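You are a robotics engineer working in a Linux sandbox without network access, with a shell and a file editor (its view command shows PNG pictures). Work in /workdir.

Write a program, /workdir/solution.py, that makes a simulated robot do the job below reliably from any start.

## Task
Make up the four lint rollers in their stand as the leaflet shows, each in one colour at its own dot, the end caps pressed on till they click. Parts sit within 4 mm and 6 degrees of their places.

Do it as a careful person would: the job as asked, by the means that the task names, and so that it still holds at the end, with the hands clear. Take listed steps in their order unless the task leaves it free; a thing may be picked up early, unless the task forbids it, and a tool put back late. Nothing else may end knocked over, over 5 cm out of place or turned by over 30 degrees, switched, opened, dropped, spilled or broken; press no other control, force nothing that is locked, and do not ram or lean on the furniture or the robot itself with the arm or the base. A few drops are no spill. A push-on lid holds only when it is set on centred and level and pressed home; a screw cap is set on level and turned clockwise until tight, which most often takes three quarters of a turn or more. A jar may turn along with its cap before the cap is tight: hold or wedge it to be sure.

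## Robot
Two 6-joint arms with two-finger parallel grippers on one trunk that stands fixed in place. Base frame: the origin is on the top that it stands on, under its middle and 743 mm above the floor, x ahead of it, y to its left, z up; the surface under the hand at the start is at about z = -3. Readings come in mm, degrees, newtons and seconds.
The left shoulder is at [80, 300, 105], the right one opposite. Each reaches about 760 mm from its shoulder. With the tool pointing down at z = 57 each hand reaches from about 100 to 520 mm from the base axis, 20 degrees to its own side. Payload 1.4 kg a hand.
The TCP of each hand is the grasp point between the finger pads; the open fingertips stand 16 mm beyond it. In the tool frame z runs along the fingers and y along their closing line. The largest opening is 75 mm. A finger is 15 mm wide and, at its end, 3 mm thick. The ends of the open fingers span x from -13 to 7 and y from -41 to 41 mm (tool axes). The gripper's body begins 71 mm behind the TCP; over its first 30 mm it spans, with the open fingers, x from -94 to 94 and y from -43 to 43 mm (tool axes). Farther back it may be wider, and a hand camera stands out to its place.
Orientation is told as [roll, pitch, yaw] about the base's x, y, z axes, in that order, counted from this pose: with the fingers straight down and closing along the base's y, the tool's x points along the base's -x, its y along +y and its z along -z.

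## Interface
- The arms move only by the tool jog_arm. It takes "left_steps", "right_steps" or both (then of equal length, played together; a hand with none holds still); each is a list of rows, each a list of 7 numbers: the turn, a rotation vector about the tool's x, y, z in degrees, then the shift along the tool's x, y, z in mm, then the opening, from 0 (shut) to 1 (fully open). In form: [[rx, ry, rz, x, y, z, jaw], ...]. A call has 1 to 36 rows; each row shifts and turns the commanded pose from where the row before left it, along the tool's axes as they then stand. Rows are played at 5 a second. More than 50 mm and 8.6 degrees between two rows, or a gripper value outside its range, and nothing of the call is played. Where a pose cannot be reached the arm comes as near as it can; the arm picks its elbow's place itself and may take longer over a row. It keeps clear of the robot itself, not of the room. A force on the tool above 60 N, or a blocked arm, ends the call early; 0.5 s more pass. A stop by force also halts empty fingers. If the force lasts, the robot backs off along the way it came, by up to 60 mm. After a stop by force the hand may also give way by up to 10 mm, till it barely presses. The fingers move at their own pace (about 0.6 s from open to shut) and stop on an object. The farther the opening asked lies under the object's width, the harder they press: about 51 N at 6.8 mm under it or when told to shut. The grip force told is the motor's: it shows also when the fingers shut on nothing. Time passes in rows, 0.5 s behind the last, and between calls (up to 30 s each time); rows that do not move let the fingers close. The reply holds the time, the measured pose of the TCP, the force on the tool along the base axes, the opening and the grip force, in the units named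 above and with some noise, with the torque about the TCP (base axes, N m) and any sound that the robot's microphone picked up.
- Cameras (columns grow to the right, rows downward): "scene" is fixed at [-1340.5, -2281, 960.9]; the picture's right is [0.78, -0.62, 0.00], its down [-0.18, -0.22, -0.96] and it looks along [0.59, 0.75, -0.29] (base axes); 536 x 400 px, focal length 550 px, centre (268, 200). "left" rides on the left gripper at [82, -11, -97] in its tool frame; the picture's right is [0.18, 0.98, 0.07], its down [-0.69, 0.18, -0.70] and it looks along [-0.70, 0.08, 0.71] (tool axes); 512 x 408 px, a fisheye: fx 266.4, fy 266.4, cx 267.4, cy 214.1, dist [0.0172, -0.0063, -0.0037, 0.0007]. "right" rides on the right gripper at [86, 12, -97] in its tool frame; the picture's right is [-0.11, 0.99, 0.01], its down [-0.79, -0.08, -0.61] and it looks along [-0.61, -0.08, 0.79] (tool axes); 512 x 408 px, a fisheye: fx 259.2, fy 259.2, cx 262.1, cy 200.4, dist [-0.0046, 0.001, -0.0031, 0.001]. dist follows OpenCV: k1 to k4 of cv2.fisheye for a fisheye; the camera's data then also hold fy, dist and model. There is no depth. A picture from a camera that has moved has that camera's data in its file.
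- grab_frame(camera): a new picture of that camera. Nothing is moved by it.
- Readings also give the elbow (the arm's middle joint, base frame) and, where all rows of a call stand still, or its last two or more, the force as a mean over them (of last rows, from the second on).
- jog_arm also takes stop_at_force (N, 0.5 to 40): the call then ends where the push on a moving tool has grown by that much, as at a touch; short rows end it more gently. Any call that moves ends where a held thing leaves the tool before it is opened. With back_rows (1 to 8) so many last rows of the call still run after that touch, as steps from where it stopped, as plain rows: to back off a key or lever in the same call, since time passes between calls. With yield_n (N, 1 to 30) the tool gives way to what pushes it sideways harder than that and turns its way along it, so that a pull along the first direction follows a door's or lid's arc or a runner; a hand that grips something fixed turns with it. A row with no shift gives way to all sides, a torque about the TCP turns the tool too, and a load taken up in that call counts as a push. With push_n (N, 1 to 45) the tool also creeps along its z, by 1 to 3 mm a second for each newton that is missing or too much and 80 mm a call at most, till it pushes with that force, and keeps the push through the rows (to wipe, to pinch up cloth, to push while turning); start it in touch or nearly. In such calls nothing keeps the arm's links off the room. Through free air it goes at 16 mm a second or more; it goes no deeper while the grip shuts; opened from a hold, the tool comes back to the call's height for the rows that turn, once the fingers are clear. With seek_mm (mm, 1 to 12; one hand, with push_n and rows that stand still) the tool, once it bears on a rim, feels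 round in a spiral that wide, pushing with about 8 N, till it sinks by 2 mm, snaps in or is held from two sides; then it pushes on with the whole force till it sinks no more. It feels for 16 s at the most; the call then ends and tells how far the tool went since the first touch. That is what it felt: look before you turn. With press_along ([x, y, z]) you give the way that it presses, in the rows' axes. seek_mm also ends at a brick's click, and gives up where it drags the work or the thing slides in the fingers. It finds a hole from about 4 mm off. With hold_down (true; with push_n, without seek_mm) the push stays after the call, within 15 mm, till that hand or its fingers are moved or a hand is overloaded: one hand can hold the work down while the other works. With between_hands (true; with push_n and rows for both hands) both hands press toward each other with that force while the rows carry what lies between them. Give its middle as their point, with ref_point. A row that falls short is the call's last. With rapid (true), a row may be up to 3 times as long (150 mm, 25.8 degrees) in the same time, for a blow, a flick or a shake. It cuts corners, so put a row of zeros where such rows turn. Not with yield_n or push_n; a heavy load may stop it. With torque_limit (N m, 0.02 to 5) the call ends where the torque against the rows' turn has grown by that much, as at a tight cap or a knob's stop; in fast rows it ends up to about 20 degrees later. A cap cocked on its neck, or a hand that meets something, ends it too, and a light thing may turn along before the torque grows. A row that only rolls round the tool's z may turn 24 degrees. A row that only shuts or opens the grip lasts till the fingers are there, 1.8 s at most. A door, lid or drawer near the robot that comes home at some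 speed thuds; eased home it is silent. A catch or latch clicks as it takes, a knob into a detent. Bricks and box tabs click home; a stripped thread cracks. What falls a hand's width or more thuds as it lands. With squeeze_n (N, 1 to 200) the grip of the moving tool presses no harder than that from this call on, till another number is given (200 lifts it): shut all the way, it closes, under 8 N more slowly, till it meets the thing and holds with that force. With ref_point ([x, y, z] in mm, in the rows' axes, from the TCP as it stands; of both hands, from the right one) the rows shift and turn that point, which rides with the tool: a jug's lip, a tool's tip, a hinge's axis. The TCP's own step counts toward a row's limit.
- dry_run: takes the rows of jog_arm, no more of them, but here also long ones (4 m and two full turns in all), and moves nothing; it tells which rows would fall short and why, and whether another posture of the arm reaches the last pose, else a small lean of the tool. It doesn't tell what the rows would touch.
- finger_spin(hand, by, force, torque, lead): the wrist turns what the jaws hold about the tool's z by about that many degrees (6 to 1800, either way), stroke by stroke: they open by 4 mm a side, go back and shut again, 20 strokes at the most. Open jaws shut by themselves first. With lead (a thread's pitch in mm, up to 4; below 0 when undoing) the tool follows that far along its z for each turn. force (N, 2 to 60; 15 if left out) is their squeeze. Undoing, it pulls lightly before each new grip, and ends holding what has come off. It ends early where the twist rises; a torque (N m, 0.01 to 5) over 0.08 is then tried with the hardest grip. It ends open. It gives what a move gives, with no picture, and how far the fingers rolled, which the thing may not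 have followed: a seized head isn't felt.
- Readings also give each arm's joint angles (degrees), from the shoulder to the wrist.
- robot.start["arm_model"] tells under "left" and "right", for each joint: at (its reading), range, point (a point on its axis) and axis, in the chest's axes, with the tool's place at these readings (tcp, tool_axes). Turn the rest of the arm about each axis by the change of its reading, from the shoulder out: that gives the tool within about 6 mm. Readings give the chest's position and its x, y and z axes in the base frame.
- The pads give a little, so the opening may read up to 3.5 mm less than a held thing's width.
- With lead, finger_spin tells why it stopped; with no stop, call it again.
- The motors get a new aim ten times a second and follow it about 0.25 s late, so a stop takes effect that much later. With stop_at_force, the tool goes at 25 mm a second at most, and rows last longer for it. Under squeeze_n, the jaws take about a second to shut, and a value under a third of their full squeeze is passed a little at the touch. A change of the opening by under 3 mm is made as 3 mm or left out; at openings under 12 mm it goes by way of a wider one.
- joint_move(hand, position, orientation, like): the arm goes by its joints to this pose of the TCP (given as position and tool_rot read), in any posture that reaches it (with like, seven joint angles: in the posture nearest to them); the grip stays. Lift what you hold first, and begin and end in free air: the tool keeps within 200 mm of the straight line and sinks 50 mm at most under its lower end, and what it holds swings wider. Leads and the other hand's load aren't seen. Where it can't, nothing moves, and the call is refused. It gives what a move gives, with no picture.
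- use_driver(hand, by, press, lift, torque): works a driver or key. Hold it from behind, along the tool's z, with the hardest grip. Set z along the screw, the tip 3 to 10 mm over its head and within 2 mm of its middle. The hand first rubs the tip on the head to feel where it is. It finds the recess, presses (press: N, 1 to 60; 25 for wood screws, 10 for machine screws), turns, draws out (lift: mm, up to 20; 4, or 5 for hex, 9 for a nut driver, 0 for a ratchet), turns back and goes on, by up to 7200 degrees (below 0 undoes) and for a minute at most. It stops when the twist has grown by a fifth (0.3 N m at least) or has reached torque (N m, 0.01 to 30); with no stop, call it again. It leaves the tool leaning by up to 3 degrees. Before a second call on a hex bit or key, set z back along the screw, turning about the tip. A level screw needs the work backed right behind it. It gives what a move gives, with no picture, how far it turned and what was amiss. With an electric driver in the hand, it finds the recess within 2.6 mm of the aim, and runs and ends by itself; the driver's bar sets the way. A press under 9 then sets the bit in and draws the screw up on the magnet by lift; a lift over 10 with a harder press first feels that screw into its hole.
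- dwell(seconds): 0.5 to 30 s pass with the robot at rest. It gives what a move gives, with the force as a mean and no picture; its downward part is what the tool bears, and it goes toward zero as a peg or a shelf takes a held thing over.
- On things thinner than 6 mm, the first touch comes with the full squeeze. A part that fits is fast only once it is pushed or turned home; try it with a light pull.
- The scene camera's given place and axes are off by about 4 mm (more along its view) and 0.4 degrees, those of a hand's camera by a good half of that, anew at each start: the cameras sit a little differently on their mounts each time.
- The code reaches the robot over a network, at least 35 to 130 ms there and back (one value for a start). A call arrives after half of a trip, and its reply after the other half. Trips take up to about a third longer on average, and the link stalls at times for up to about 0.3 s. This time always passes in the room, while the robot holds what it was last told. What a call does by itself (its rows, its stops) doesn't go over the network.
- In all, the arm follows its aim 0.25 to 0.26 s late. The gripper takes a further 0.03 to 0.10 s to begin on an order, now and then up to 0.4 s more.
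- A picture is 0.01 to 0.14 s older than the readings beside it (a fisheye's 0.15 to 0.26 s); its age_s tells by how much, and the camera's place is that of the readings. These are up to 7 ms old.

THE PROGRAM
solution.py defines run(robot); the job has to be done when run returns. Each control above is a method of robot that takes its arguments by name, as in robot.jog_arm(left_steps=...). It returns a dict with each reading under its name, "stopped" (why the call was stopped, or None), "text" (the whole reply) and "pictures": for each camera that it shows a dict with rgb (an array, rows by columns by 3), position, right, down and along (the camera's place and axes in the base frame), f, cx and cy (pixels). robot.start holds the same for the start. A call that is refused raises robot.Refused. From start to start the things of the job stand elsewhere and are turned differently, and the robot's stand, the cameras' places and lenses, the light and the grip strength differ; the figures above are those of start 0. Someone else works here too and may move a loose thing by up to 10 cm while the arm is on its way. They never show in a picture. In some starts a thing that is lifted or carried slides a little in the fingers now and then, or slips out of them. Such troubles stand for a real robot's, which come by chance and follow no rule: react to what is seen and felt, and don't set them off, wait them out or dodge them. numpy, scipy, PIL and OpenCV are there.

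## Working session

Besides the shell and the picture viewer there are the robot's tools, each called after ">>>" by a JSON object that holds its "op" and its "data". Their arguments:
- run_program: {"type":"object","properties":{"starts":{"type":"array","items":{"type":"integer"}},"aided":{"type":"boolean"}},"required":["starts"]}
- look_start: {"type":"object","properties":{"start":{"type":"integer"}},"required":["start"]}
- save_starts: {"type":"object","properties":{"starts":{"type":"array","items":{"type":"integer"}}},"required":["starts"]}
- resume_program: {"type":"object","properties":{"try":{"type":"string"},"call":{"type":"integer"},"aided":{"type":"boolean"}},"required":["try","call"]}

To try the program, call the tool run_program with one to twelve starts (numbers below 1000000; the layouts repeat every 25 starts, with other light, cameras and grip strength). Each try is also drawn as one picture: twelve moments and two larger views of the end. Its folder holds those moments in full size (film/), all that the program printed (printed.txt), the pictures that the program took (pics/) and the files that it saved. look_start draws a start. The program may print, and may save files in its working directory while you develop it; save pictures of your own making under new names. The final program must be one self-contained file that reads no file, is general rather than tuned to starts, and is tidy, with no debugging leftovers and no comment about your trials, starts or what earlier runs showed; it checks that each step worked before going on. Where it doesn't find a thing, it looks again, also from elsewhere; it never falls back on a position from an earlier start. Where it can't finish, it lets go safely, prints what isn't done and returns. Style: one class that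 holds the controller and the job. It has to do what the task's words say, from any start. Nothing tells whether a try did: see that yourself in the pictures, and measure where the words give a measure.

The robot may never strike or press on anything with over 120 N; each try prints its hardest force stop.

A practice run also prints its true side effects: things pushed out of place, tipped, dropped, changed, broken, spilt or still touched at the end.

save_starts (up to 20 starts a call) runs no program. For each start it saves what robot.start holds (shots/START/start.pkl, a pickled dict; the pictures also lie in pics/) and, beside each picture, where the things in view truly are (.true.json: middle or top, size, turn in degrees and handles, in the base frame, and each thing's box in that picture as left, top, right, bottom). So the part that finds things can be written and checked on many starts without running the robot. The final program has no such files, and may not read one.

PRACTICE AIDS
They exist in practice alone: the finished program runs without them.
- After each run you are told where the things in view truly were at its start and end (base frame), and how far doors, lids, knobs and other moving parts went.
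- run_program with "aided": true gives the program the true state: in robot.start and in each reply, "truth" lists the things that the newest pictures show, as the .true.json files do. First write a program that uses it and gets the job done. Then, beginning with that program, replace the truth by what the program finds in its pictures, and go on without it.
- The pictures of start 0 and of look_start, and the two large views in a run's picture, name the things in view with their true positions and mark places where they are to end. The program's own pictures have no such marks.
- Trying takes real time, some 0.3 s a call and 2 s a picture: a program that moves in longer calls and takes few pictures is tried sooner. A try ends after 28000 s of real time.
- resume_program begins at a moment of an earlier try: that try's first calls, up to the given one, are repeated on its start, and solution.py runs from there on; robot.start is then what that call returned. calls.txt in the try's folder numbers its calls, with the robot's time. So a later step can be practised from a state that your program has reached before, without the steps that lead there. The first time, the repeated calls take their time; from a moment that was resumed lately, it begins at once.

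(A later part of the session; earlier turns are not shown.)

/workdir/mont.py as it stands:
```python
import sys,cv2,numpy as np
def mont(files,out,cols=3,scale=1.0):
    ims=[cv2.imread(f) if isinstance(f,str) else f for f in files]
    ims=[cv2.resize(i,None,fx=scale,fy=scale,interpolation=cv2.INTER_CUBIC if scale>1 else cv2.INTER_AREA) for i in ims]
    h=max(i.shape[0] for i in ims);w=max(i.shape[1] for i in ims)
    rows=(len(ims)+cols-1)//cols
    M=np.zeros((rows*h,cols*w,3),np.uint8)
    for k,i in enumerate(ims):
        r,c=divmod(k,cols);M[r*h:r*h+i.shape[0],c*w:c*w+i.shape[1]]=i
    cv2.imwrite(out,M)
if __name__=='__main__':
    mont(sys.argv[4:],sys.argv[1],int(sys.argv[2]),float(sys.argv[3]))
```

```bash
cd /workdir; head -60 runs/036_start46/log.txt | cut -c1-220
```

```text
76 SURVEY bench -3.9 scale 0.910 missing []
80   look right seen 5 missed bstand
80 FOUND slide [128. 142. 186. 243.] [128. 142. 186. 243.] [-0. -0. -0.] -0.0
84   look right seen 11 missed bstand
87   look left seen 9 missed
87 MOVE t=117 real=142 rhandle right ('handle', 'orange') merit 0.9 lean 75 h 62 slide 16 [ 276. -443.   19.] [ 94. -35.  72.   5.  66.  40.]
91   look right seen 6 missed
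92    glide [ 341.3 -441.4   38.6] err [0.6 0.6 1. ] F [3.2, -1.0, -1.2]
94   look right seen 5 missed
95    glide [ 337.7 -441.4   25.1] err [ 0.2  0.4 -0.8] F [4.3, -0.4, -0.8]
96  jaws [ 0 35] 24.1 31.5
97    glide [ 337.1 -441.6   70.5] err [-1.2  0.4 -1.5] F [0.5, 0.0, -1.8]
99   look right seen 7 missed ('| held', True) [57.31 -0.06 21.81] [-0.96 -0.   -0.28]
103   look right seen 13 missed ('| held', True) [57.19  0.09 21.66] [-0.96  0.   -0.28]
104    glide [188.5 -89.8 103.4] err [-0.8  0.1 -0.1] F [-1.0, -0.4, 1.3]
106   look right seen 12 missed ('| held', True) [57.19  0.12 21.58] [-0.96  0.   -0.28]
107   look left seen 10 missed bstand ('| held', True) [57.71  0.25 19.9 ] [-0.97 -0.   -0.26]
108    glide [188.7 -89.8 103.4] err [ 0.  -1.2 -1.7] F [-0.7, 1.7, 0.2]
110   look right seen 12 missed ('| held', True) [57.32  0.16 20.99] [-0.96  0.   -0.27]
112   look right seen 12 missed ('| held', True) [57.25  0.15 21.18] [-0.96  0.   -0.28]
113   look left seen 10 missed bstand ('| held', True) [57.53  0.23 20.23] [-0.97 -0.   -0.26]
114    glide [188.5 -89.9 103.4] err [ 0.6 -0.8 -1. ] F [1.2, -1.3, -2.0]
118   look right seen 12 missed ('| held', True) [57.62  0.28 20.07] [-0.97 -0.   -0.26]
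119   look left seen 11 missed ('| held', True) [57.57  0.29 20.11] [-0.97 -0.   -0.26]
120    glide [186.7 -86.3 105.2] err [-0.3 -0.8 -0.6] F [2.2, -2.0, -1.4]
121    glide [188.5 -90.5  97.2] err [-1.3  1.1 -0.5] F [-2.3, 2.0, 0.7]
121     over mouth 2.5 [-1.21  0.35]
122    glide [186.7 -86.3 105.2] err [ 0.9 -0.2 -0.1] F [2.1, -0.6, -1.5]
123    glide [189.1 -91.   97.2] err [-0.5  0.9  0.3] F [-2.0, 1.1, 0.4]
123     over mouth 3.3 [ 0.23 -0.04]
123     over mouth 3.3 [ 0.23 -0.04]
124    glide [188.6 -90.2  83.2] err [ 0.3 -0.5  0.6] F [-1.4, -0.4, 1.3]
124     over mouth -10.4 [ 0.52 -0.12]
124     over mouth -10.4 [ 0.52 -0.12]
125   look right seen 11 missed ('| held', True) [57.46  0.3  20.1 ] [-0.97 -0.   -0.26]
126   look left seen 10 missed bstand ('| held', True) [57.38  0.3  20.21] [-0.97 -0.   -0.26]
126     over mouth -10.2 [0.23 0.16]
126     over mouth -10.2 [0.23 0.16]
127    glide [188.4 -90.   76.3] err [ 0.4  1.1 -0. ] F [0.3, -0.2, 1.7]
128  jaws [40.58] 41.1 0.0
129    glide [ 145.3 -110.    88.5] err [ 0.   0.2 -1.1] F [2.3, -0.2, -1.9]
131   look left seen 11 missed
132   look right seen 10 missed
132     over mouth -36.7 [-0.    1.09]
132     over mouth -36.7 [-0.    1.09]
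132  placed -9.963930943783136 [-0.    1.09 -0.  ] tilt 0.2
132 MOVE t=168 real=234 ghandle right [160.04 168.11  17.05] merit -0.2 lean 115 h 57 slide 0 [ 277. -538.   19.] [ 76.  55. -41.  56.   5.  16.]
139   look right seen 4 missed
140    glide [ 328.8 -537.2   37.7] err [-0.9 -1.1 -0.4] F [-0.5, -1.1, 1.2]
142   look right seen 4 missed
143    glide [ 334.8 -537.3   25. ] err [ 0.1 -0.4 -0.6] F [0.2, -0.2, 1.7]
144  jaws [ 0 35] 24.1 31.7
145    glide [ 335.1 -538.    69.4] err [-1.2  1.4 -3.4] F [-0.7, 0.0, -2.4]
147   look right seen 4 missed ('| held', True) [ 54.87   0.08 -18.39] [-0.9   0.    0.43]
152   look right seen 6 missed ('| held', True) [ 54.85   0.28 -18.74] [-0.9   0.    0.43]
152     over mouth 22.2 [1.33 1.09]
153    glide [189.4 218.   15. ] err [ 0.2 -0.1  3.5] F [0.7, 5.8, 0.2]
154  jaws [40.56] 41.0 0.0
155    glide [180.9 201.6  63.5] err [-0.3 -0.4  1.7] F [0.0, 0.4, -2.1]
157   look left seen 2 missed
```

```bash
cd /workdir; cat src/f_job.py
```

```text
    # ------------------------------------------------------------------------------------------ handling a part

    def watch(self):
        """Look with both cameras. For each thing's slot: True if one sees it, False if it is missing, else None."""
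        first, second = (self.look(arm).seen for arm in sorted(self.arms.values(), key=lambda arm: not arm.held))
        return {slot: seen if second[slot] is None else seen or second[slot] for slot, seen in first.items()}

    def verify(self, thing):
        """Whether a thing is seen where it is believed to be, if need be from other viewpoints."""
        seen = self.watch()[thing.slot]
        for _ in range(2):
            view = not seen and self.look_at(self.middle(thing))
            seen = view.seen[thing.slot] if view else seen
        return seen

    def stand_by(self, arm, seat, placing, postures):
        """Take the other arm out of the way of this one's postures, to where it sees the seat from the side."""
        other = self.arms[OTHER[arm.hand]]
        mouth, heading = self.seat_pose(seat)[0] + Z * seat.entry, np.cross(placing.R[:, 1], Z)
        if not self.viewpoint(other, mouth, 210, 25, heading, np.vstack([postures, placing.postures, arm.q]), 25):
            self.withdraw(other)

    def upended(self, thing):
        """A part's pose on its parent, counted from its other end."""
        return thing.p + thing.R[:, 2] * HEIGHT[thing.kind] * self.scale, thing.R @ turn(0, 180)

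    def pick_up(self, arm, thing, picking):
        """Take a part from where it rests, looking at it on the way in, and lift it."""
        def grasp(back):
            p, R = self.pose(thing)
            return p + R @ (picking.p - back * picking.R[:, 2]), R @ picking.R

        planned, hover = grasp(0)[0], grasp(BACK_OFF[thing.kind])
        self.attempt = arm, picking.postures[0]
        arm.jaw = min(picking.width + GRASP_ROOM, FULL_OPENING)
        self.travel(arm, joint_angles(arm, *hover))
        for back, tolerance in ((14, 2.5), (0, 1.1)):
            view = self.study(self.still_picture(arm))
            seen, axis = view.seen[thing.slot], self.pose(thing)[1][:, 2]
            if seen and thing.kind == "cap" and self.top_side(thing, self.middle(thing), axis, [view]) @ axis < 0:
                self.put(thing, "lying", None, *self.upended(thing), np.ones(6))
                self.glide(arm, *hover)
                raise RuntimeError(f"the {thing.colour} cap lies the other way round")
            if seen is False or (back and not seen) or length(grasp(0)[0] - planned) > 10:
                thing.missed += not seen
                self.glide(arm, *hover)
                raise RuntimeError(f"the {thing.colour} {thing.kind} is not where it was")
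            if not self.settle(arm, *grasp(back), tolerance):
                self.glide(arm, *hover)
                raise RuntimeError(f"the hand does not get to the {thing.colour} {thing.kind}")
        self.set_jaws(arm, 0, SQUEEZE[thing.kind])
        if abs(arm.opening + 1 - picking.width) > 5:
            self.set_jaws(arm, picking.width + GRASP_ROOM)
            self.loosen(thing, 3)
            self.glide(arm, *hover)
            raise RuntimeError(f"the fingers did not close on the {thing.colour} {thing.kind}")
        if picking.upended:
            thing.p, thing.R = self.upended(thing)
        arm.held, arm.width, arm.origin = thing, picking.width, self.present_seat(thing)
        self.put(thing, "held", arm, *self.pose(thing), np.full(6, 0.2))
        self.loosen(thing, 1.2)
        thing.p[1] -= (thing.p - thing.R[:, 2] * (thing.p @ thing.R[:, 2]))[1]
        p, R = self.pose(arm)
        self.glide(arm, p + Z * LIFT, R)
        self.check_hold(arm)

    def check_hold(self, arm):
        """Measure how a part sits in the fingers, where it may have tipped, or slid down or along its axis."""
        def support(p, slack):
            thing.p = p
            fit = self.fit_outline(view, thing, slack)
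            return fit.support if fit else 0

        thing, view = arm.held, self.still_picture(arm)
        places = [thing.p] + [thing.p - way * slide for way in (thing.R[:, 2], self.pose(arm)[1][2])
                              for slide in np.arange(5, 0.15 * HEIGHT[thing.kind] + 10, 5)]
        supports = np.array([support(p, 1.5) for p in places])
        slid = supports.max() > max(supports[0] + 0.06, 0.45)
        tipped = supports[0] > support(places[0], 0) + 0.1
        thing.p = places[supports.argmax() if slid else 0]
        self.loosen(thing, 2 if slid or tipped else 0.5)
        if not self.study(view).seen[thing.slot]:
            self.measure_anew(thing, self.still_picture(arm))

    def measure_anew(self, thing, view):
        """Look for a held part well round where it is believed to be."""
        covariance = self.covariance.copy()
        self.loosen(thing, 3)
        if not self.track(view, thing, 4):
            self.covariance = covariance

    def carrying_pose(self, arm, seat, placing, height, offset=0):
        """The tool pose that holds the part as it is to rest in a seat, this far above the seat."""
        p, R = self.seat_pose(seat)
        axes = align(placing.R @ arm.held.R[:, 2], R[:, 2]) @ placing.R
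        return p + self.way_up(seat) * height + offset - axes @ arm.held.p, axes

    def offset_from(self, seat, thing):
        """How far a part's foot is above a seat, and its way aside from there."""
        offset, up = self.pose(thing)[0] - self.seat_pose(seat)[0], self.way_up(seat)
        return offset @ up, offset - up * (offset @ up)

    def line_up(self, arm, seat, placing, aside):
        """Bring the held part just over the mouth of its seat, in hops that get the joints past their friction."""
        bias = np.zeros(3)
        for hop in range(7):
            self.glide(arm, *self.carrying_pose(arm, seat, placing, seat.entry + 11, 4 * placing.R[:, 1]))
            self.glide(arm, *self.carrying_pose(arm, seat, placing, seat.entry + 3, aside + bias))
            miss = self.offset_from(seat, arm.held)[1] - aside
            if length(miss) < LINE_UP[arm.held.kind] * (1 + hop / 6):
                return
            bias = np.clip(bias - 0.5 * miss, -3, 3)

    def stir(self, arm, seat, placing, height):
        """Lower a handle in a narrow spiral, so that it finds the hole under its socket's funnel."""
        shares = np.linspace(0, 1, 17)[1:]
        top = self.offset_from(seat, arm.held)[0]
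        p, R = self.carrying_pose(arm, seat, placing, top + (height - top) * shares[:, None],
                                  turn(2, 720 * shares) @ X * np.minimum(12 - 12 * shares, 3)[:, None])
        self.drive(arm, joint_angles(arm, p, R[None]), free=False)

    def engage(self, arm, seat, placing):
        """Line the held part up with its seat and start it; where it catches, lift it and try again a bit aside."""
        def entered():
            height, aside = self.offset_from(seat, thing)
            return self.clicked or (height < seat.entry - ENTERED[thing.kind] and length(aside) < 3.5)

        thing, goal = arm.held, max(seat.entry - 11, 0)
        for attempt in range(14):
            self.glide(arm, *self.carrying_pose(arm, seat, placing, seat.entry + 9))
            if attempt % 3 == 2:
                self.measure_anew(thing, self.still_picture(self.arms[OTHER[arm.hand]]))
            elif attempt:
                self.check_hold(arm)
            self.play(arm, [arm.command])
            seen = self.watch()
            if False in (seen[thing.slot], seen[seat.parent.slot]) and attempt < 2:
                continue
            if seat.parent.missed >= 3:
                break
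            radius = 0.5 * LINE_UP[thing.kind] * np.sqrt(max(attempt - 1, 0))
            self.line_up(arm, seat, placing, turn(2, 137.5 * attempt) @ X * radius)
            p, R = self.pose(arm)
            self.glide(arm, p - (self.offset_from(seat, thing)[0] - goal) * self.way_up(seat), R, 4, free=False)
            if seat.rest == "socketed" and not entered():
                self.stir(arm, seat, placing, goal)
            self.shake(seat)
            if entered() and self.watch() and entered():
                return
        self.glide(arm, *self.carrying_pose(arm, seat, placing, seat.entry + ARRIVAL[thing.kind]))
        raise RuntimeError(f"the {thing.colour} {thing.kind} does not go on")

    def shake(self, seat):
        """What carries a seat may have shifted when it was touched."""
        self.loosen(self.stand, 0.15)
        for thing in self.roller(seat.parent):
            self.loosen(thing, 0.5)

    def lower(self, arm, seat, placing):
        """Lower the held part toward its seat, as far as planned or as the arm reaches."""
        heights = np.arange(placing.slide - 1, self.offset_from(seat, arm.held)[0] - 2, 2)
        heights = [height for height in heights
                   if joint_room(arm, joint_angles(arm, *self.carrying_pose(arm, seat, placing, height))) > -4.5]
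        for height in heights[::15][::-1]:
            self.glide(arm, *self.carrying_pose(arm, seat, placing, height), step=8, free=False)

    def back_off(self, arm, distance, upward):
        """Draw the open fingers away from a part: upward, or as nearly backward as the arm can."""
        p, R = self.pose(arm)
        goals = p + distance * unit(np.linspace(Z if upward else -R[:, 2], Z, 6))
        room = joint_room(arm, joint_angles(arm, goals, R[None]))
        self.glide(arm, goals[np.minimum(room, -3).argmax()], R)

    def set_down(self, arm, seat):
        """Bring the held part to a seat, lower it, let go and see that it sits there."""
        thing = arm.held
        placing = self.placing_as_held(arm, seat)
        if placing.merit == -np.inf:
            raise RuntimeError(f"the {thing.colour} {thing.kind} can't be brought to its seat as it is held")
        self.attempt, self.clicked = (arm, placing.postures[0]), False
        arrival = self.carrying_pose(arm, seat, placing, seat.entry + ARRIVAL[thing.kind])
        self.travel(arm, joint_angles(arm, *arrival))
        self.check_hold(arm)
        if seat.entry:
            if self.arms[OTHER[arm.hand]].watched is None:
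                self.stand_by(arm, seat, placing, arm.q)
            self.engage(arm, seat, placing)
        self.lower(arm, seat, placing)
        self.set_jaws(arm, arm.width + RELEASE_ROOM)
        arm.held = None
        self.put(thing, seat.rest, seat.parent, *self.seat_pose(seat), LANDING[seat.rest])
        thing.seat, thing.home = seat.name, self.clicked
        self.shake(seat)
        self.back_off(arm, BACK_OFF[thing.kind], placing.upward)
        self.play(arm, [arm.command])
        if not self.verify(thing):
            raise RuntimeError(f"the {thing.colour} {thing.kind} is not seen in its seat")
        if self.offset_from(seat, thing)[0] > 5:
            if seat.rest == "socketed":
                self.put(thing, "lying", None, *self.pose(thing), np.ones(6))
            raise RuntimeError(f"the {thing.colour} {thing.kind} is not down in its seat")

    def push_down(self, arm):
        """Push straight down with the fingertips, harder and harder till there is a click."""
        def fingertips():
            p, R = self.read_pose(arm.hand)
            return p + R @ FINGERTIPS

        spot, chain, rest = fingertips(), arm_chain(AS_READ[arm.hand], arm.q), arm.command
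        steering, commands = np.zeros(3), [rest]
        try:
            for force in PUSHES:
                commands.append(rest + deflection(chain, spot, steering - Z * force))
                self.play(arm, np.linspace(*commands[-2:], 3)[1:])
                drift = (fingertips() - spot) * [1, 1, 0]
                if self.clicked or length(drift) > 14:
                    break
                steering -= 0.25 * drift
        except RuntimeError:
            commands = [rest]
        self.play(arm, commands[::-1])

    def press_on(self, cap):
        """Press a cap home with the shut fingertips on its middle."""
        def over_cap(height):
            p, R = self.pose(cap)
            return p + R[:, 2] * HEIGHT["cap"] * self.scale + Z * height - pressing.R @ FINGERTIPS, pressing.R

        seat = self.seat(*cap.seat)
        cap.pressings += 1
        arm, pressing = self.best_pressing(cap)
        self.attempt, self.clicked = (arm, pressing.postures[0]), False
        self.stand_by(arm, seat, pressing, arm.q)
        arm.jaw = 0
        self.travel(arm, joint_angles(arm, *over_cap(28)))
        self.study(self.still_picture(arm))
        self.glide(arm, *over_cap(10))
        self.play(arm, [arm.command])
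        if not self.watch()[cap.slot]:
            raise RuntimeError(f"the {cap.colour} cap is not on its roller")
        if not self.settle(arm, *over_cap(4), 1.0, FINGERTIPS):
            raise RuntimeError(f"the fingertips do not get to the {cap.colour} cap")
        try:
            self.glide(arm, *over_cap(-3), free=False)
            self.push_down(arm)
            self.glide(arm, *over_cap(28), free=False)
        finally:
            cap.home = self.clicked
        self.shake(seat)
        self.covariance[cap.slot + 2, cap.slot + 2] += 9
        self.play(arm, [arm.command])
        self.watch()
        if not cap.home:
            raise RuntimeError(f"the {cap.colour} cap did not click")

    def slide_stand(self):
        """Slide the empty stand a little, by its end socket, away from an arm that has no room to work there."""
        def grasp(p, R, height=0):
            return p + R @ socket + Z * height, R @ pinching.R

        stand, width = self.stand, 2 * RADIUS["socket"] * self.scale
        end = 3 * self.elbow_room(*self.pose(stand))[::3].argmin()
        socket = (socket_place(end) + Z * (HEIGHT["socket"] - 5)) * self.scale
        arm, pinching = self.best_pinching(socket)
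        self.attempt = arm, pinching.postures[0]
        self.withdraw(self.arms[OTHER[arm.hand]])
        arm.jaw = width + GRASP_ROOM
        self.travel(arm, joint_angles(arm, *grasp(*self.pose(stand), LIFT)))
        if not self.study(self.still_picture(arm)).seen[stand.slot]:
            stand.missed += 1
            raise RuntimeError("the stand is not where it was")
        self.glide(arm, *grasp(*self.pose(stand), 30))
        if self.settle(arm, *grasp(*self.pose(stand)), 2):
            stand.slid, before = True, self.pose(arm)[0]
            self.set_jaws(arm, 0, SQUEEZE["handle"])
            self.glide(arm, *grasp(*self.dragged(socket, self.best_drag(socket))), step=5, free=False)
            shift = (self.pose(arm)[0] - before) * [1, 1, 0]
            self.put(stand, "standing", None, *self.dragged(socket, shift), [5, 5, 9, 0.02, 0.02, 3])
            self.set_jaws(arm, width + GRASP_ROOM)
        self.back_off(arm, LIFT, True)
        if not stand.slid or not self.verify(stand):
            raise RuntimeError("the stand is not seen in its new place")

    # ------------------------------------------------------------------------------------------ the whole job

    def lacking(self, kind):
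        """The colours of the rollers that don't have their part of this kind yet."""
        return [colour for colour in COLOURS
                if not self.occupant(kind, colour) or self.occupant(kind, colour).colour not in (colour, "grey")]

    def stand_is_cramped(self):
        return (not self.stand.slid and len(self.free_sockets()) == 4
                and self.elbow_room(*self.pose(self.stand)).min() < ELBOW_ROOM)

    def loose_caps(self):
        """The caps that sit on their rollers but haven't clicked, the least pressed first."""
        caps = [thing for thing in self.things if thing.kind == "cap" and thing.seat and not thing.home]
        return sorted(caps, key=lambda cap: cap.pressings)

    def carry_out(self, move):
        self.stand_by(move.arm, move.seat, move.placing, move.picking.postures)
        self.pick_up(move.arm, move.thing, move.picking)
        self.set_down(move.arm, move.seat)

    def put_back(self, arm):
        """Free a hand after a setback: set down what it still holds, or note that this has slipped out."""
        thing = arm.held
        if arm.opening < arm.width - 6:
            self.lose(thing)
            arm.held = None
            return
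        seats = [arm.origin] + self.spare_seats(thing)
        seats.sort(key=lambda seat: seat.rest == "lying" and thing.kind != "handle")
        for fall, seat in product((0, 30), seats):
            placing = self.placing_as_held(arm, seat)
            if placing.merit > -np.inf and (seat.entry or placing.slide <= fall):
                self.set_down(arm, seat)
                return
        raise RuntimeError(f"there is no place to set down the {thing.colour} {thing.kind}")

    def inspect(self):
        """Look at each roller once more; True if nothing is missing from any."""
        for colour in COLOURS:
            self.look_at(self.seat_pose(self.seat("core", colour))[0] + Z * 60)
        return all(thing.missed < 2 for thing in self.things)

    def work(self):
        """Fit the parts in the leaflet's order, and take up again after each setback."""
        views, setbacks = self.survey(), 0
        for step in range(MOST_STEPS):
            self.attempt = None
            try:
                for arm in self.arms.values():
                    if arm.held:
                        self.put_back(arm)
                self.search([] if step else views)
                kind = next((kind for kind in ORDER if self.lacking(kind)), None)
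                if self.stand_is_cramped() and setbacks < 5:
                    self.slide_stand()
                elif any(cap.pressings < 3 or not kind for cap in self.loose_caps()):
                    self.press_on(self.loose_caps()[0])
                elif kind:
                    self.carry_out(self.next_move(kind, self.lacking(kind)))
                elif self.inspect():
                    return
            except Exception as setback:
                print("Setback:", setback)
                if self.attempt:
                    self.attempt[0].failures.append(self.attempt[1])
                setbacks += SETBACKS / 2 if str(setback).startswith("not found") else 1
                if setbacks > SETBACKS:
                    raise

    def run(self):
        """Do the job; in any case end with the hands empty and clear, and tell what isn't done."""
        try:
            self.work()
        except Exception as error:
            print("Stopped:", error)
        for arm in 2 * list(self.arms.values()):
            try:
                if arm.held:
                    self.put_back(arm)
                self.withdraw(arm)
            except Exception as error:
                print("While clearing away:", error)
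        undone = [f"no {kind} at {', '.join(self.lacking(kind))}" for kind in ORDER if self.lacking(kind)]
        undone += [f"the {cap.colour} cap has not clicked" for cap in self.loose_caps()]
        print("Not done: " + "; ".join(undone) if undone else "All four rollers are made up.")
```

```bash
cd /workdir; cat src/e_plan.py
```

```text
    # ------------------------------------------------------------------------------------------ planning

    def part(self, kind, colour):
        return next(thing for thing in self.things if (thing.kind, thing.colour) == (kind, colour))

    def roller(self, carrier):
        """A handle and the parts on it; nothing for any other carrier."""
        return [thing for thing in self.things
                if carrier and carrier.kind == "handle" and (thing is carrier or thing.parent is carrier)]

    def seat(self, kind, colour):
        """Where this kind of part belongs on the roller of a colour, and how far above that it starts to engage."""
        if kind == "handle":
            place = socket_place(self.stand.order.index(colour)) + Z * SEAT_HEIGHT[kind]
            parent, rest = self.stand, "socketed"
        else:
            place, parent, rest = Z * SEAT_HEIGHT[kind], self.part("handle", colour), "threaded"
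        return Record(name=(kind, colour), parent=parent, rest=rest, place=place, entry=ENTRY[kind] * self.scale)

    def seat_pose(self, seat):
        if seat.parent is None:
            return seat.place + Z * self.bench, seat.axes
        p, R = self.pose(seat.parent)
        return p + R @ seat.place * self.scale, R

    def way_up(self, seat):
        """The direction from which a part comes to a seat."""
        return self.seat_pose(seat)[1][:, 2] if seat.entry else Z

    @staticmethod
    def bench_seat(rest, place, axes):
        return Record(name=None, parent=None, rest=rest, place=place, axes=axes, entry=0)

    def present_seat(self, thing):
        return self.seat(*thing.seat) if thing.seat else self.bench_seat(thing.rest, thing.p - Z * self.bench, thing.R)

    def occupant(self, kind, colour):
        return next((thing for thing in self.located() if thing.seat == (kind, colour)), None)

    def bare_spots(self, offsets, radius):
        """Spots of the bench, the best first, that have this much room round each of some offsets from them."""
        points = BENCH_GRID[::10, ::10].reshape(-1, 1, 3) + offsets
        bare = on_map(self.bare, points).min(1) > 0.6
        points = points[bare & (np.abs(points[:, 0] - offsets[0] - X * 300) < [220, 300, 1]).all(1)]
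        spots = points[:, 0] - offsets[0]
        room = np.min([distance(points + Z * (self.bench + 5), *shape)
                       for distance, shape, _ in self.surroundings(self.arms["left"]).shapes], (0, 2))
        chosen = []
        for i in np.argsort(length(spots - X * 300) / 8 - np.minimum(room, 100)):
            if room[i] > radius and all(length(spots[i] - spot) > 55 for spot in chosen):
                chosen.append(spots[i])
        return chosen

    def free_sockets(self):
        return [self.seat("handle", colour) for colour in COLOURS if not self.occupant("handle", colour)]

    def spare_seats(self, thing):
        """Where a part can wait for another grip: a handle in a free socket, any other part standing on the bench.

        What isn't upright may also be laid on its side, by way of which a cap is turned over, or upside down.
        """
        kind, upright = thing.kind, self.pose(thing)[1][2, 2]
        room, height = RADIUS[kind] + 18, HEIGHT[kind] * self.scale
        spots = [] if kind == "handle" else self.bare_spots([0 * Z], room)[:12]
        seats = [self.bench_seat("standing", spot, np.eye(3)) for spot in spots]
        seats += self.free_sockets() if kind == "handle" else []
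        for R in turn(2, np.arange(0, 360, 30)) @ turn(1, LYING_SLANT) if upright < 0.9 or not seats else []:
            line = np.outer(np.linspace(0, height, 8) - min(GRIP_BULGE * self.scale, height), R[:, 2])
            seats += [self.bench_seat("lying", spot + line[0] + Z * (RADIUS[kind] * self.scale + 1), R)
                      for spot in self.bare_spots(line * [1, 1, 0], room)[:1 if kind == "handle" else 4]]
        return seats + [self.bench_seat("lying", spot + Z * height, turn(1, 180)) for spot in spots if upright < -0.5]

    def grips(self, thing):
        """Ways to hold a part: tool poses in its frame, with its width there and how awkward each is."""
        kind, upright, ways = thing.kind, self.pose(thing)[1][2, 2], []
        if kind in DISCS:
            for lean in [-25, -18, -10, 0, *range(10, 50, 5)] + [-45, -38, 50, 60, 75, 90] * int(upright < 0.9):
                ahead, _, up = tool_axes(0, lean)
                pinch = [1.5 + lean / 9, 0, min(16, 23 - lean / 7)]
                point = Z * (HEIGHT[kind] / 5 - np.min(FINGER[0] @ up)) - X * (ahead @ pinch)
                ways.append((point, lean, RADIUS[kind], abs(lean - 35) / 60))
                if upright < -0.5 and -25 <= lean <= 50:
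                    ways.append((Z * HEIGHT[kind] * self.scale - point, lean - 180, RADIUS[kind], 0))
            ways += [(Z * HEIGHT[kind] / 2 - 10 * tool_axes(0, lean)[:, 2], lean, RADIUS[kind], 1)
                     for lean in (-120, -105, -90, -75, -60, 105, 120, 135) if abs(upright) < 0.9]
        elif kind == "handle":
            for height, radius, cost in ((GRIP_BULGE, RADIUS[kind], 0), (112, ROD_RADIUS, 0.7),
                                         (185, ROD_RADIUS, 1.2)):
                ways += [(Z * height * self.scale - 6 * tool_axes(0, lean)[:, 2], lean, radius, cost)
                         for lean in (-105, -90, -75, -60, *range(20, 105, 5), 115, 130)]
        else:
            leans = [-20, 0, 20, 32, 42, 50, 58, 65, 72] + [-80, -65, -52, -42, 81, 90] * int(upright < 0.9)
            ways = [(Z * height * self.scale, lean, RADIUS[kind], abs(height - 55) / 70 + abs(lean - 45) / 80)
                    for height in (45, 60, 75, 90) for lean in leans]
        points, leans, radii, costs = map(np.array, zip(*ways))
        return Record(p=points, R=tool_axes(0 * leans, leans), width=2 * radii * self.scale, cost=costs)

    def rate(self, arm, p, R, opening, near):
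        """Merit and postures of candidate motions, each a row of points with one rotation; -inf if impossible."""
        q = joint_angles(arm, p, R[..., None, :, :])
        room = joint_room(arm, q).min(-1)
        merit, able = np.full(room.shape, -np.inf), (room > -2) & (np.abs(R[..., 2, 1]) < 0.35)
        if able.any():
            balls, around = gripper_balls(min(opening, FULL_OPENING), arm.mount[0]), self.surroundings(arm, near, [])
            gap = self.clearance(arm, q[able].reshape(-1, 6), balls, around, True).reshape(able.sum(), -1).min(1)
            twist = np.abs(q[able][:, 0, 4:]) @ [1 / 200, 1 / 400] + 30 * R[able][:, 2, 1] ** 2
            ease = 1.5 * np.sqrt(np.clip(gap / 16, 0, 1)) + 0.8 * np.sqrt(np.clip(room[able] / 10, 0, 1)) - twist
            cramped = np.maximum([3 - gap, 1 - room[able], (STRETCHED - q[able][..., 2].min(1)) / 20], 0).sum(0)
            failed = sum(np.exp(-(length(q[able][:, 0] - posture) / 18) ** 2) for posture in arm.failures)
            merit[able] = np.where(gap > -2, ease - cramped - failed, -np.inf)
        return merit, q

    @staticmethod
    def approaches(arm, p, axis, step):
        """Frames round a part's axis; the first has a level y, for an upright part across the arm's line of reach."""
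        return frames_about(axis, p - FOOT[arm.hand] - Z * p[2] if abs(axis[2]) > 0.99 else -Z, step)

    def pickings(self, arm, thing, grips):
        """For each grip, the best way for an arm to take a part where it now rests; some may be taken by either end."""
        p, R = self.pose(thing)
        ends = [1] if thing.kind in ("handle", "cap") else [end for end in (1, -1) if end * R[2, 2] > -0.7]
        frames = np.vstack([self.approaches(arm, p, end * R[:, 2], 10) for end in ends])
        upended = np.repeat(ends, 36) < 0
        feet = p + np.outer(upended, R[:, 2]) * HEIGHT[thing.kind] * self.scale
        points, tools = feet + np.einsum("fij,gj->gfi", frames, grips.p), frames @ grips.R[:, None]
        back = tools[..., 2] * BACK_OFF[thing.kind]
        motions = np.stack([points, points - back / 2, points - back, points + Z * LIFT / 2, points + Z * LIFT], 2)
        merit, q = self.rate(arm, motions, tools, grips.width.max() + GRASP_ROOM, [thing.slot])
        return [Record(merit=merit[g, f] - grips.cost[g], postures=q[g, f], width=grips.width[g], upended=upended[f],
                       p=(points[g, f] - p) @ R, R=R.T @ tools[g, f]) for g, f in enumerate(merit.argmax(1))]

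    def placings(self, arm, thing, grips, seat, step=6, falls=(0,)):
        """For each grip, the best way for an arm to bring a part to a seat and to leave it, backward or upward.

        Where the hand can't go all the way down, the part slides the last bit by itself.
        """
        p, R = self.seat_pose(seat)
        frames = self.approaches(arm, p, R[:, 2], step)
        points, tools = p + np.einsum("fij,gj->gfi", frames, grips.p), frames @ grips.R[:, None]
        near = [other.slot for other in [thing] + self.roller(seat.parent)]
        slides, best = SLIDES[thing.kind] if seat.entry else falls, [Record(merit=-np.inf)] * len(points)
        for upward, slide in product((False, True), slides):
            cost = (slide - slides[0]) / 25 + 0.8 * upward
            if max(placing.merit for placing in best) + cost > 3.3:
                continue
            lowest, away = points + Z * slide, (Z if upward else -tools[..., 2]) * BACK_OFF[thing.kind]
            way_down = np.linspace(lowest, points + Z * (seat.entry + ARRIVAL[thing.kind]), 4, axis=2)
            motions = np.concatenate([way_down, np.stack([lowest + away / 2, lowest + away], 2)], 2)
            merit, q = self.rate(arm, motions, tools, grips.width.max() + RELEASE_ROOM, near)
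            for g, f in enumerate(merit.argmax(1)):
                if merit[g, f] - cost > best[g].merit:
                    best[g] = Record(merit=merit[g, f] - cost, postures=q[g, f], R=tools[g, f], slide=slide,
                                     upward=upward)
        return best

    def placing_as_held(self, arm, seat):
        axis = arm.held.R[:, 2]
        R = frames_about(axis, np.cross(Y, axis), 360)[0]
        grip = Record(p=-arm.held.p[None] @ R, R=R.T[None], width=np.array([arm.width]))
        return self.placings(arm, arm.held, grip, seat, step=2, falls=(0, 6, 15, 30))[0]

    def best_pressing(self, cap):
        """The arm and the way to press on a cap that load the wrist least and leave its joints room to push."""
        top = self.pose(cap)[0] + Z * HEIGHT["cap"] * self.scale
        R = tool_axes(*np.mgrid[0:360:5, 10:64:2].reshape(2, -1))
        motions = (top - R @ FINGERTIPS)[:, None] + np.outer([0, 28], Z)
        near = [thing.slot for thing in self.roller(cap.parent)]
        ways = []
        for arm in self.arms.values():
            merit, q = self.rate(arm, motions, R, 0, near)
            for i in np.flatnonzero(merit > -np.inf):
                lead = deflection(arm_chain(arm, q[i, 0]), top, -Z * 30)
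                lack = max(q[i, 0, 3] + lead[3] - JOINT_STOPS[1, 3], 0)
                ways.append((merit[i] - length(lead) / 8 - lack / 3, arm, Record(R=R[i], postures=q[i])))
        if not ways:
            raise RuntimeError(f"neither arm can press on the {cap.colour} cap")
        return max(ways, key=lambda way: way[0])[1:]

    def elbow_room(self, p, R):
        """How far each socket is from the nearer of the arms' columns, for one or many poses of the stand."""
        return np.min([[length((p + R @ socket_place(i) * self.scale - foot)[..., :2]) for i in range(4)]
                       for foot in FOOT.values()], 0)

    def dragged(self, socket, shift):
        """The stand's pose(s) when it is dragged by a socket at one end: it swings about a point toward the other."""
        p, R = self.pose(self.stand)
        lever = 1.67 * socket[0] * R[:, 0]
        axes = turn(2, np.degrees(np.arctan2(np.cross(lever, shift)[..., 2], (lever + shift) @ lever))) @ R
        return p + R @ socket + shift - axes @ socket, axes

    def best_drag(self, socket):
        """The shift of a socket that gives the arms room, while the stand stays near its place and meets nothing."""
        shifts = np.mgrid[-72:73:6, -72:73:6, :1].reshape(3, -1).T
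        p, R = self.dragged(socket, shifts * np.linspace(0, 1, 4)[:, None, None])
        plate = np.array(list(product(np.linspace(-1, 1, 17), (-1, 0, 1), [1]))) * STAND_HALF * self.scale
        points = p[:, :, None] + plate @ R.swapaxes(2, 3)
        self.stand.rest = None
        shapes = self.surroundings(self.arms["left"]).shapes
        self.stand.rest = "standing"
        gaps = np.array([distance(points, *shape).min(2) for distance, shape, _ in shapes])
        allowed = ((gaps >= np.minimum(gaps[:, :1] - 1, 10)).all((0, 1)) & (length(p[-1] - p[0]) < 36)
                   & (angle_between(R[-1, ..., 0], R[0, ..., 0]) < 20))
        merit = (np.minimum(self.elbow_room(p[-1], R[-1]).min(0), ELBOW_ROOM + 32) - length(shifts) / 10
                 - np.sum(np.maximum(35 - gaps[:, -1], 0) ** 2, 0) / 50)
        return shifts[np.where(allowed, merit, -np.inf).argmax()]

    def best_pinching(self, socket):
        """The arm and the tool's rotation, in the stand's frame, with which to pinch a socket and drag the stand."""
        axes, ways = tool_axes(*np.mgrid[0:360:5, 0:40:5].reshape(2, -1)), []
        stages = self.pose(self.stand), self.dragged(socket, self.best_drag(socket))
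        for arm in self.arms.values():
            (first, q), (last, _) = (self.rate(arm, p + R @ socket + np.outer([0, LIFT], Z), R @ axes,
                                               2 * RADIUS["socket"] + GRASP_ROOM, [self.stand.slot]) for p, R in stages)
            i = np.argmax(first + last)
            ways.append((first[i] + last[i], arm, Record(R=axes[i], postures=q[i])))
        if max(way[0] for way in ways) == -np.inf:
            raise RuntimeError("neither arm can slide the stand")
        return max(ways, key=lambda way: way[0])[1:]

    def best_move(self, things, seat):
        """The best way to bring one of some like parts to a seat with one grip; None if there is none."""
        grips, moves = self.grips(things[0]), []
        for arm in self.arms.values():
            pickings = [self.pickings(arm, thing, grips) for thing in things]
            able = np.flatnonzero(np.max([[picking.merit for picking in row] for row in pickings], 0) > -np.inf)
            if len(able):
                placings = self.placings(arm, things[0], Record(p=grips.p[able], R=grips.R[able], width=grips.width),
                                         seat)
                moves += [Record(merit=row[g].merit + placing.merit, arm=arm, thing=thing, seat=seat, picking=row[g],
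                                 placing=placing) for thing, row in zip(things, pickings)
                          for g, placing in zip(able, placings)]
        return max((move for move in moves if move.merit > -np.inf), key=lambda move: move.merit, default=None)

    def best_relay(self, thing, goal):
        """The best move to a spare seat from which a part can go on toward its goal; None if there is none."""
        relays, before = [], dict(vars(thing))
        for seat in self.spare_seats(thing):
            lying = seat.rest == "lying"
            move = not (lying and any(relay.seat.entry and relay.merit > -1 for relay in relays)) and self.best_move(
                [thing], seat)
            if move:
                thing.parent, thing.rest, (thing.p, thing.R) = None, seat.rest, self.seat_pose(seat)
                onward = [self.best_move([thing], stage) for stage in [goal] + lying * self.free_sockets()]
                vars(thing).update(before)
                if any(onward) or thing.rest == "lying":
                    then = max((step.merit for step in onward if step), default=move.merit - 12)
                    move.merit = min(move.merit, then) - 1 - 2.5 * lying
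                    relays.append(move)
        return max(relays, key=lambda move: move.merit, default=None)

    def next_move(self, kind, colours):
        """What to move next so that the rollers of these colours get their part of this kind."""
        direct, awkward = [], []
        free = [colour for colour in colours if not self.occupant(kind, colour)]
        for colour in free or colours:
            things = [thing for thing in self.located() if thing.kind == kind
                      and (thing.colour == colour or (thing.colour == "grey" and not thing.seat))]
            move = self.best_move(things, self.seat(kind, colour)) if free else None
            direct += [move] if move else []
            awkward += [] if move and move.merit > EASY else [(thing, colour, move) for thing in things]
        easy = [move for move in direct if move.merit > EASY]
        if kind != "handle" and easy:
            return min(easy, key=lambda move: move.merit)
        for thing, colour, move in awkward:
            relay = self.best_relay(thing, self.seat(kind, colour))
            if relay and (not move or relay.merit > move.merit):
                return relay
            if move and thing.seat:
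                return move
        fair = [move for move in direct if move.merit > 0]
        if fair:
            return max(fair, key=lambda move: (bool(move.thing.seat),
                                               length(self.seat_pose(move.seat)[0] - SHOULDER[move.arm.hand])))
        for thing, colour, move in awkward:
            move = (not move or move.picking.merit < 0) and self.clearing_move(thing) or move
            if move:
                return move
        raise RuntimeError(f"neither arm can bring the {thing.colour} {kind} to its place")

    def clearing_move(self, thing):
        """A move that takes away a part that stands in the way of this one; None if there is none."""
        p = self.pose(thing)[0]
        others = [other for other in self.located() if other.rest == "standing" and other.kind in ORDER
                  and other is not thing and length(other.p - p) < 170]
        for other in sorted(others, key=lambda other: length(other.p - p) - HEIGHT[other.kind]):
            for seat in self.spare_seats(other):
                move = length(seat.place - p) > 170 and self.best_move([other], seat)
                if move and move.merit > 0:
                    return move
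        return None
```

```bash
cd /workdir; cat w_dev.py; cat show.py; cat dev.py; head -12 runs/036_start21/log.txt | cut -c1-200; cat runs/036_start46/printed.txt | head; cat runs/036_start21/printed.txt | head
```

```text
import pickle,time,traceback,os
np.set_printoptions(precision=2,suppress=True,linewidth=200)
GONE=set();DEAD=set();TRIES=[];CAP=2400;DR=[];SETBACKS=3;RESUME=None;DROP=0;DROPPED=set();DRNG=np.random.default_rng()
class Proxy:
    def __init__(s,robot): s.r=robot;s.n=0;s.start=robot.start;s.Refused=robot.Refused
    def __getattr__(s,name):
        def call(**k):
            s.n+=1
            if s.n>CAP: raise ValueError('call cap')
            r=getattr(s.r,name)(**k)
            extra=[l for l in r['text'].split('\n') if l and not l.startswith(('t:','left_','right_','chest','left joints','right joints','stops so'))] if name!='grab_frame' else []
            if extra: P('  !!',name,*extra)
            return r
        return call
def P(*a): print(RB.n,*a,file=LOG,flush=True)
def nm(t): return t.colour[0]+t.kind+(str(t.slot//6%4) if t.colour=='grey' else '')
class Dev(RollerJob):
    def picture(s,arm):
        pic=s.robot.grab_frame(camera=arm.hand)['pictures'][arm.hand];rb=s.robot;s.robot=Record(grab_frame=lambda camera:{'pictures':{camera:pic}})
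        v=super().picture(arm);s.robot=rb;v.n=RB.n
        if len(SV)<22 and not RESUME:
            SV.append(dict(h=arm.hand,r=s.reading,pic=pic,slack=arm.slack))
            if len(SV)==22: pickle.dump(dict(log=SV,start=RB.start),open('log.pkl','wb'))
        else: pickle.dump((s.state(False),arm.hand,pic),open('v%04d.pkl'%RB.n,'wb'))
        return v
    def state(s,full=True): return {k:v for k,v in vars(s).items() if k!='robot' and (full or k not in('bare','foreign'))}
    def survey(s):
        if RESUME:
            return []
        v=super().survey();P('SURVEY bench %.1f scale %.3f'%(s.bench,s.scale),'missing',[nm(t) for t in s.things if not t.rest]);return v
    def anchor(s,arm):
        a=arm.adrift;super().anchor(arm)
        if a or arm.adrift: P('FOUND adrift',arm.hand,arm.adrift)
    def study(s,v):
        super().study(v);h=[a.held for a in s.arms.values() if a.held]
        P('  look',v.arm.hand,'seen',sum(x is True for x in v.seen.values()),'missed',*[nm(t) for t in s.things if v.seen.get(t.slot) is False],
          *([('| held',v.seen[h[0].slot]),h[0].p,h[0].R[:,2]] if h else []));return v
    def carry_out(s,m):
        pickle.dump(s.state(),open('c%04d.pkl'%RB.n,'wb'))
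        P('MOVE t=%.0f real=%.0f'%(s.reading['t'],time.time()-T0),nm(m.thing),m.arm.hand,m.seat.name or m.seat.place,'merit %.1f lean %.0f h %.0f slide %d'%(m.merit,angle_between(m.picking.R[:,2],-Z),m.picking.p[2],m.placing.slide),m.thing.p.round(),m.placing.postures[0].round())
        try: super().carry_out(m)
        except RuntimeError as e: P('SETBACK',e,[f.name for f in traceback.extract_tb(e.__traceback__)]);raise
        P(' placed',*s.offset_from(m.seat,m.thing),'tilt %.1f'%angle_between(s.pose(m.thing)[1][:,2],Z))
    def drive(s,arm,path,free=True):
        t=arm.held
        if DROP and t and free and len(path)>=9 and t.slot not in DROPPED:
            DROPPED.add(t.slot)
            if DRNG.random()<DROP*dict(handle=.6,ring=.7,core=.8,refill=.8,cap=1)[t.kind]:
                k=DRNG.integers(4,min(len(path)-2,11));P('DROP',nm(t),arm_chain(arm,path[k+1]).p.round());jog=RB.r.jog_arm;jaw=min(arm.width+14,75)/75
                def drop(**kw):
                    for r in kw[arm.hand+'_steps'][k:]: r[6]=jaw
                    RB.n+=1;return jog(**kw)
                RB.jog_arm=drop
                try: super().drive(arm,path[:k+4],False)
                finally: del RB.jog_arm
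                s.set_jaws(arm,0)
        q0=arm.q.copy();super().drive(arm,path,free);DR.append((RB.n,arm.hand,arm.held and arm.held.kind,free,q0,path[-1]-s.joint_errors(arm,path[-1]),arm.command.copy(),arm.q.copy()))
    def locate_missing(s,views):
        m=s.missing();super().locate_missing(views)
        if len(m)<8: P('FOUND',*[(nm(t),t.rest,*([(s.middle(t)-Z*s.bench).round(),t.R[:,2]] if t.rest else [])) for t in m])
    def search(s,*a):
        try: super().search(*a)
        except RuntimeError as e:
            P('SETBACK',e,[f.name for f in traceback.extract_tb(e.__traceback__)])
            if not str(e).startswith('not found'): raise
            for t in s.missing(): P('FOUND GIVE UP',nm(t));GONE.add(t.slot);DEAD.add(t.colour)
    def lacking(s,kind): return [c for c in super().lacking(kind) if c not in DEAD]
    def missing(s,*k): return [t for t in super().missing(*k) if t.slot not in GONE]
    def next_move(s,kind,colours):
        try:
            m=super().next_move(kind,colours);TRIES.append(m.thing.slot)
            if TRIES.count(m.thing.slot)>9: raise RuntimeError('too many tries '+nm(m.thing))
            return m
        except (RuntimeError,IndexError) as e:
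            pickle.dump(s.state(),open('c%04d.pkl'%RB.n,'wb'));P('FOUND GIVE UP',kind,colours,e)
            if DROP: DEAD.update([m.thing.colour] if 'tries' in str(e) and m.thing.colour!='grey' else colours)
            raise RuntimeError(str(e))
    def slide_stand(s):
        pickle.dump(s.state(),open('c%04d.pkl'%RB.n,'wb'));a=s.pose(s.stand)
        try: super().slide_stand()
        finally: b=s.pose(s.stand);P('FOUND slide',s.elbow_room(*a).round(),s.elbow_room(*b).round(),(b[0]-a[0]).round(),rotation_vector(b[1]@a[1].T)[2].round())
    def route(s,arm,goal):
        r=super().route(arm,goal)
        if r is None: P('NOROUTE',arm.hand);pickle.dump((s.state(False),arm.hand,goal),open('trap%04d.pk'%RB.n,'wb'))
        return r
    def stir(s,*a): P(' STIR');super().stir(*a)
    def push_down(s,arm):
        s.pushing=True;r=super().push_down(arm);s.pushing=False;return r
    def press_on(s,cap):
        pickle.dump(s.state(),open('c%04d.pkl'%RB.n,'wb'));P('PRESS',cap.colour)
        try: super().press_on(cap)
        except RuntimeError as e: P('SETBACK',e,[f.name for f in traceback.extract_tb(e.__traceback__)]);raise
    def play(s,arm,*a,**k):
        super().play(arm,*a,**k)
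        if getattr(s,'pushing',0): p,R=s.read_pose(arm.hand);P('   push',(p+R@FINGERTIPS).round(1),s.reading[arm.hand+'_contact_force'],(arm.command-arm.q).round(1),arm.command[3].round())
    def set_jaws(s,arm,*a):
        super().set_jaws(arm,*a);P(' jaws',np.array(a),arm.opening,s.reading[arm.hand+'_gripper_force'])
    def glide(s,arm,p,R,*a,**k):
        super().glide(arm,p,R,*a,**k);P('   glide',p.round(1),'err',(s.pose(arm)[0]-p).round(1),'F',s.reading[arm.hand+'_contact_force'])
    def offset_from(s,seat,thing):
        r=super().offset_from(seat,thing);P('    over mouth %.1f'%(r[0]-seat.entry),r[1][:2]);return r
def run(robot):
    global RB,LOG,SV,T0
    RB,LOG,SV,T0=Proxy(robot),open('log.txt','w'),[],time.time()
    if RESUME:
        import base64,zlib
        j=Dev.__new__(Dev);j.robot=RB;vars(j).update(pickle.loads(zlib.decompress(base64.b64decode(CKPT))));RB.n=int(RESUME[-8:-4])
        for t in j.things: vars(t).setdefault('last_place',None)
        P('RESUME',[j.read_pose(h)[0]-robot.start[h+'_position'] for h in SIDE if h+'_position' in robot.start])
    else: j=Dev(RB)
    global DRNG;DRNG=np.random.default_rng(int(abs(robot.start['left_position'][0]+robot.start['right_position'][2])*10))
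    try: j.run() if hasattr(j,'run') else j.work()
    except Exception as e: P(traceback.format_exc());print('EXC',repr(e))
    pickle.dump(j.state(),open('c%04d.pkl'%RB.n,'wb'));pickle.dump(DR,open('drives.pkl','wb'));P('END real=%.0f'%(time.time()-T0))
"""show.py run:n ... : overlays of logged pictures (after studying them); run like 022_0; a bare n keeps the run"""
from dev import *
from mont import mont
import os
S=load()
def at(d,n,job=None):
    fs=sorted(glob.glob(d+'/v*.pkl'));f=min(fs,key=lambda f:abs(int(f[-8:-4])-n))
    st,h,pic=pickle.load(open(f,'rb'));j=S.RollerJob.__new__(S.RollerJob);vars(j).update(upgrade(st));j.robot=S.Record(grab_frame=lambda camera:{'pictures':{camera:pic}})
    if not hasattr(j.arms[h],'palettes'):
        import t1
        job=job or t1.setup(d if os.path.exists(d+'/log.pkl') else rd('017_1'))[1]
        for k in j.arms: j.arms[k].palettes=getattr(job.arms[k],'palettes',[])
    for a in j.arms.values(): vars(a).setdefault('failures',[])
    return j,j.picture(j.arms[h])
def rd(x): return glob.glob('/workdir/runs/'+(x.replace('_','_start') if '_' in x else x+'*'))[0]
def items(args):
    for a in args:
        if ':' in a: run,a=a.split(':')
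        yield rd(run),int(a)
if __name__=='__main__':
    k=float(os.environ.get('K',1.5));ims=[]
    for d,n in items(sys.argv[1:]):
        j,v=at(d,n);j.study(v);im=overlay(S,j,v,k)[int(float(os.environ.get('TOP',100))*k):].copy();cv2.putText(im,str(n),(5,20),0,0.7,(0,0,255),2);ims.append(im)
    mont(ims,'tmp/a.png',min(len(ims),int(os.environ.get('C',2))),1)
import glob,pickle,time,sys,numpy as np,cv2,types
np.set_printoptions(precision=2,suppress=True,linewidth=200)
def source(): return ''.join(open(f).read() for f in sorted(glob.glob('/workdir/src/[a-y]_*.py')))
def load():
    (open('/workdir/tmp/lib.py').read()==source()) or open('/workdir/tmp/lib.py','w').write(source());sys.path.insert(0,'/workdir/tmp');import lib;return lib
def overlay(S,job,view,k=2,gam=0.7):
    im=cv2.resize((255*(np.clip(view.image[...,::-1],0,255)/255)**gam).astype(np.uint8),None,fx=k,fy=k,interpolation=cv2.INTER_CUBIC)
    for t in job.located():
        e=job.expected_edges(view,t,np.zeros(7))
        col={True:(0,255,255),False:(255,0,255),None:(255,255,255)}[getattr(view,'seen',{}).get(t.slot,True)]
        for u in e.pixels:
            x,y=np.round((u+0.5)*k-0.5).astype(int);im[y:y+1+(k>2),x:x+1+(k>2)]=col
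    return im[::-1,::-1]
def compare(S,job,truth):
    out=[]
    for t in truth:
        n=t['name'].split();kind={'stand':'stand','handle':'handle','ring':'ring','core':'core','refill':'refill','cap':'cap'}[n[-1]]
        c=[x for x in job.located() if x.kind==kind and (n[0] not in S.COLOURS or x.colour==n[0])]
        if not c: out.append((t['name'],np.full(3,999.)));continue
        d=[job.pose(x)[0]+job.pose(x)[1][:,2]*job.scale*S.HEIGHT['socket' if kind=='stand' else kind]/2-t['centre'] for x in c]
        out.append((t['name'],min(d,key=np.linalg.norm)))
    return out
def upgrade(st):
    st.setdefault('foreign',np.zeros((9,9),np.float32))
    arms=list(st['arms'].values())
    if len(arms[0].errors)==30:
        c=st['covariance']
        for k in (60,30): c=np.insert(np.insert(c,[k]*6,0,0),[k]*6,0,1)
        st['covariance']=c;arms[1].slot=36
        for a in arms: a.errors=np.r_[a.errors,np.zeros(6)]
        for t in st['things']: t.slot+=12
    if len(arms[0].errors)==36:
        c=st['covariance']
        for k in (60,24): c=np.insert(np.insert(c,[k]*3,0,0),[k]*3,0,1)
        for k in (24,63): c[k:k+3,k:k+3]=0.09*np.eye(3)
        st['covariance']=c;arms[1].slot=39
        for a in arms: a.errors=np.insert(a.errors,[24]*3,0)
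        for t in st['things']: t.slot+=6
        st['things'].sort(key=lambda t:['stand','handle','ring','core','refill','cap'].index(t.kind))
    for t in st['things']: vars(t).setdefault('last_place',None)
    return st
def job(S,st):
    j=S.RollerJob.__new__(S.RollerJob);vars(j).update(upgrade(pickle.load(open(st,'rb')) if isinstance(st,str) else st));return j
_up=upgrade
def upgrade(st):
    for a in st['arms'].values(): vars(a).setdefault('adrift',False)
    for t in st['things']: vars(t).setdefault('pressings',0)
    return _up(st)
77 SURVEY bench -5.2 scale 0.910 missing []
81   look right seen 5 missed bstand
81 FOUND slide [128. 142. 185. 242.] [128. 142. 185. 242.] [ 0. -0. -0.] 0.0
84   look right seen 12 missed bstand
87   look left seen 8 missed
87 MOVE t=117 real=158 rhandle right ('handle', 'orange') merit 0.8 lean 80 h 103 slide 16 [ 276. -443.   18.] [ 29. -63.  79.  -1. -45. -10.]
91   look right seen 5 missed
92    glide [ 380.9 -441.5   37.7] err [ 0.5 -0.6 -1. ] F [4.8, -1.1, -0.2]
94   look right seen 5 missed
95    glide [ 378.5 -441.4   24. ] err [ 0.1 -0.6  0.4] F [1.8, -0.4, 0.0]
96  jaws [ 0 35] 8.4 40.2
97    glide [ 377.4 -441.5   67.9] err [ 0.7 -0.3 -0.4] F [-0.1, -0.4, -1.8]
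Setback: the stand is not where it was
Setback: the orange ring does not go on
All four rollers are made up.
Setback: the stand is not where it was
Setback: the right arm finds no free way
Setback: the right arm finds no free way
Setback: the right arm finds no free way
Setback: the right arm finds no free way
Setback: the right arm finds no free way
Setback: the right arm finds no free way
Setback: the right arm finds no free way
Setback: the right arm finds no free way
Setback: the right arm finds no free way
```

```bash
cd /workdir; export OMP_NUM_THREADS=1; K=1.2 TOP=0 C=3 timeout 300 python show.py 036_46:80 84 87 036_21:81 84 87
```

```text
(no output)
```

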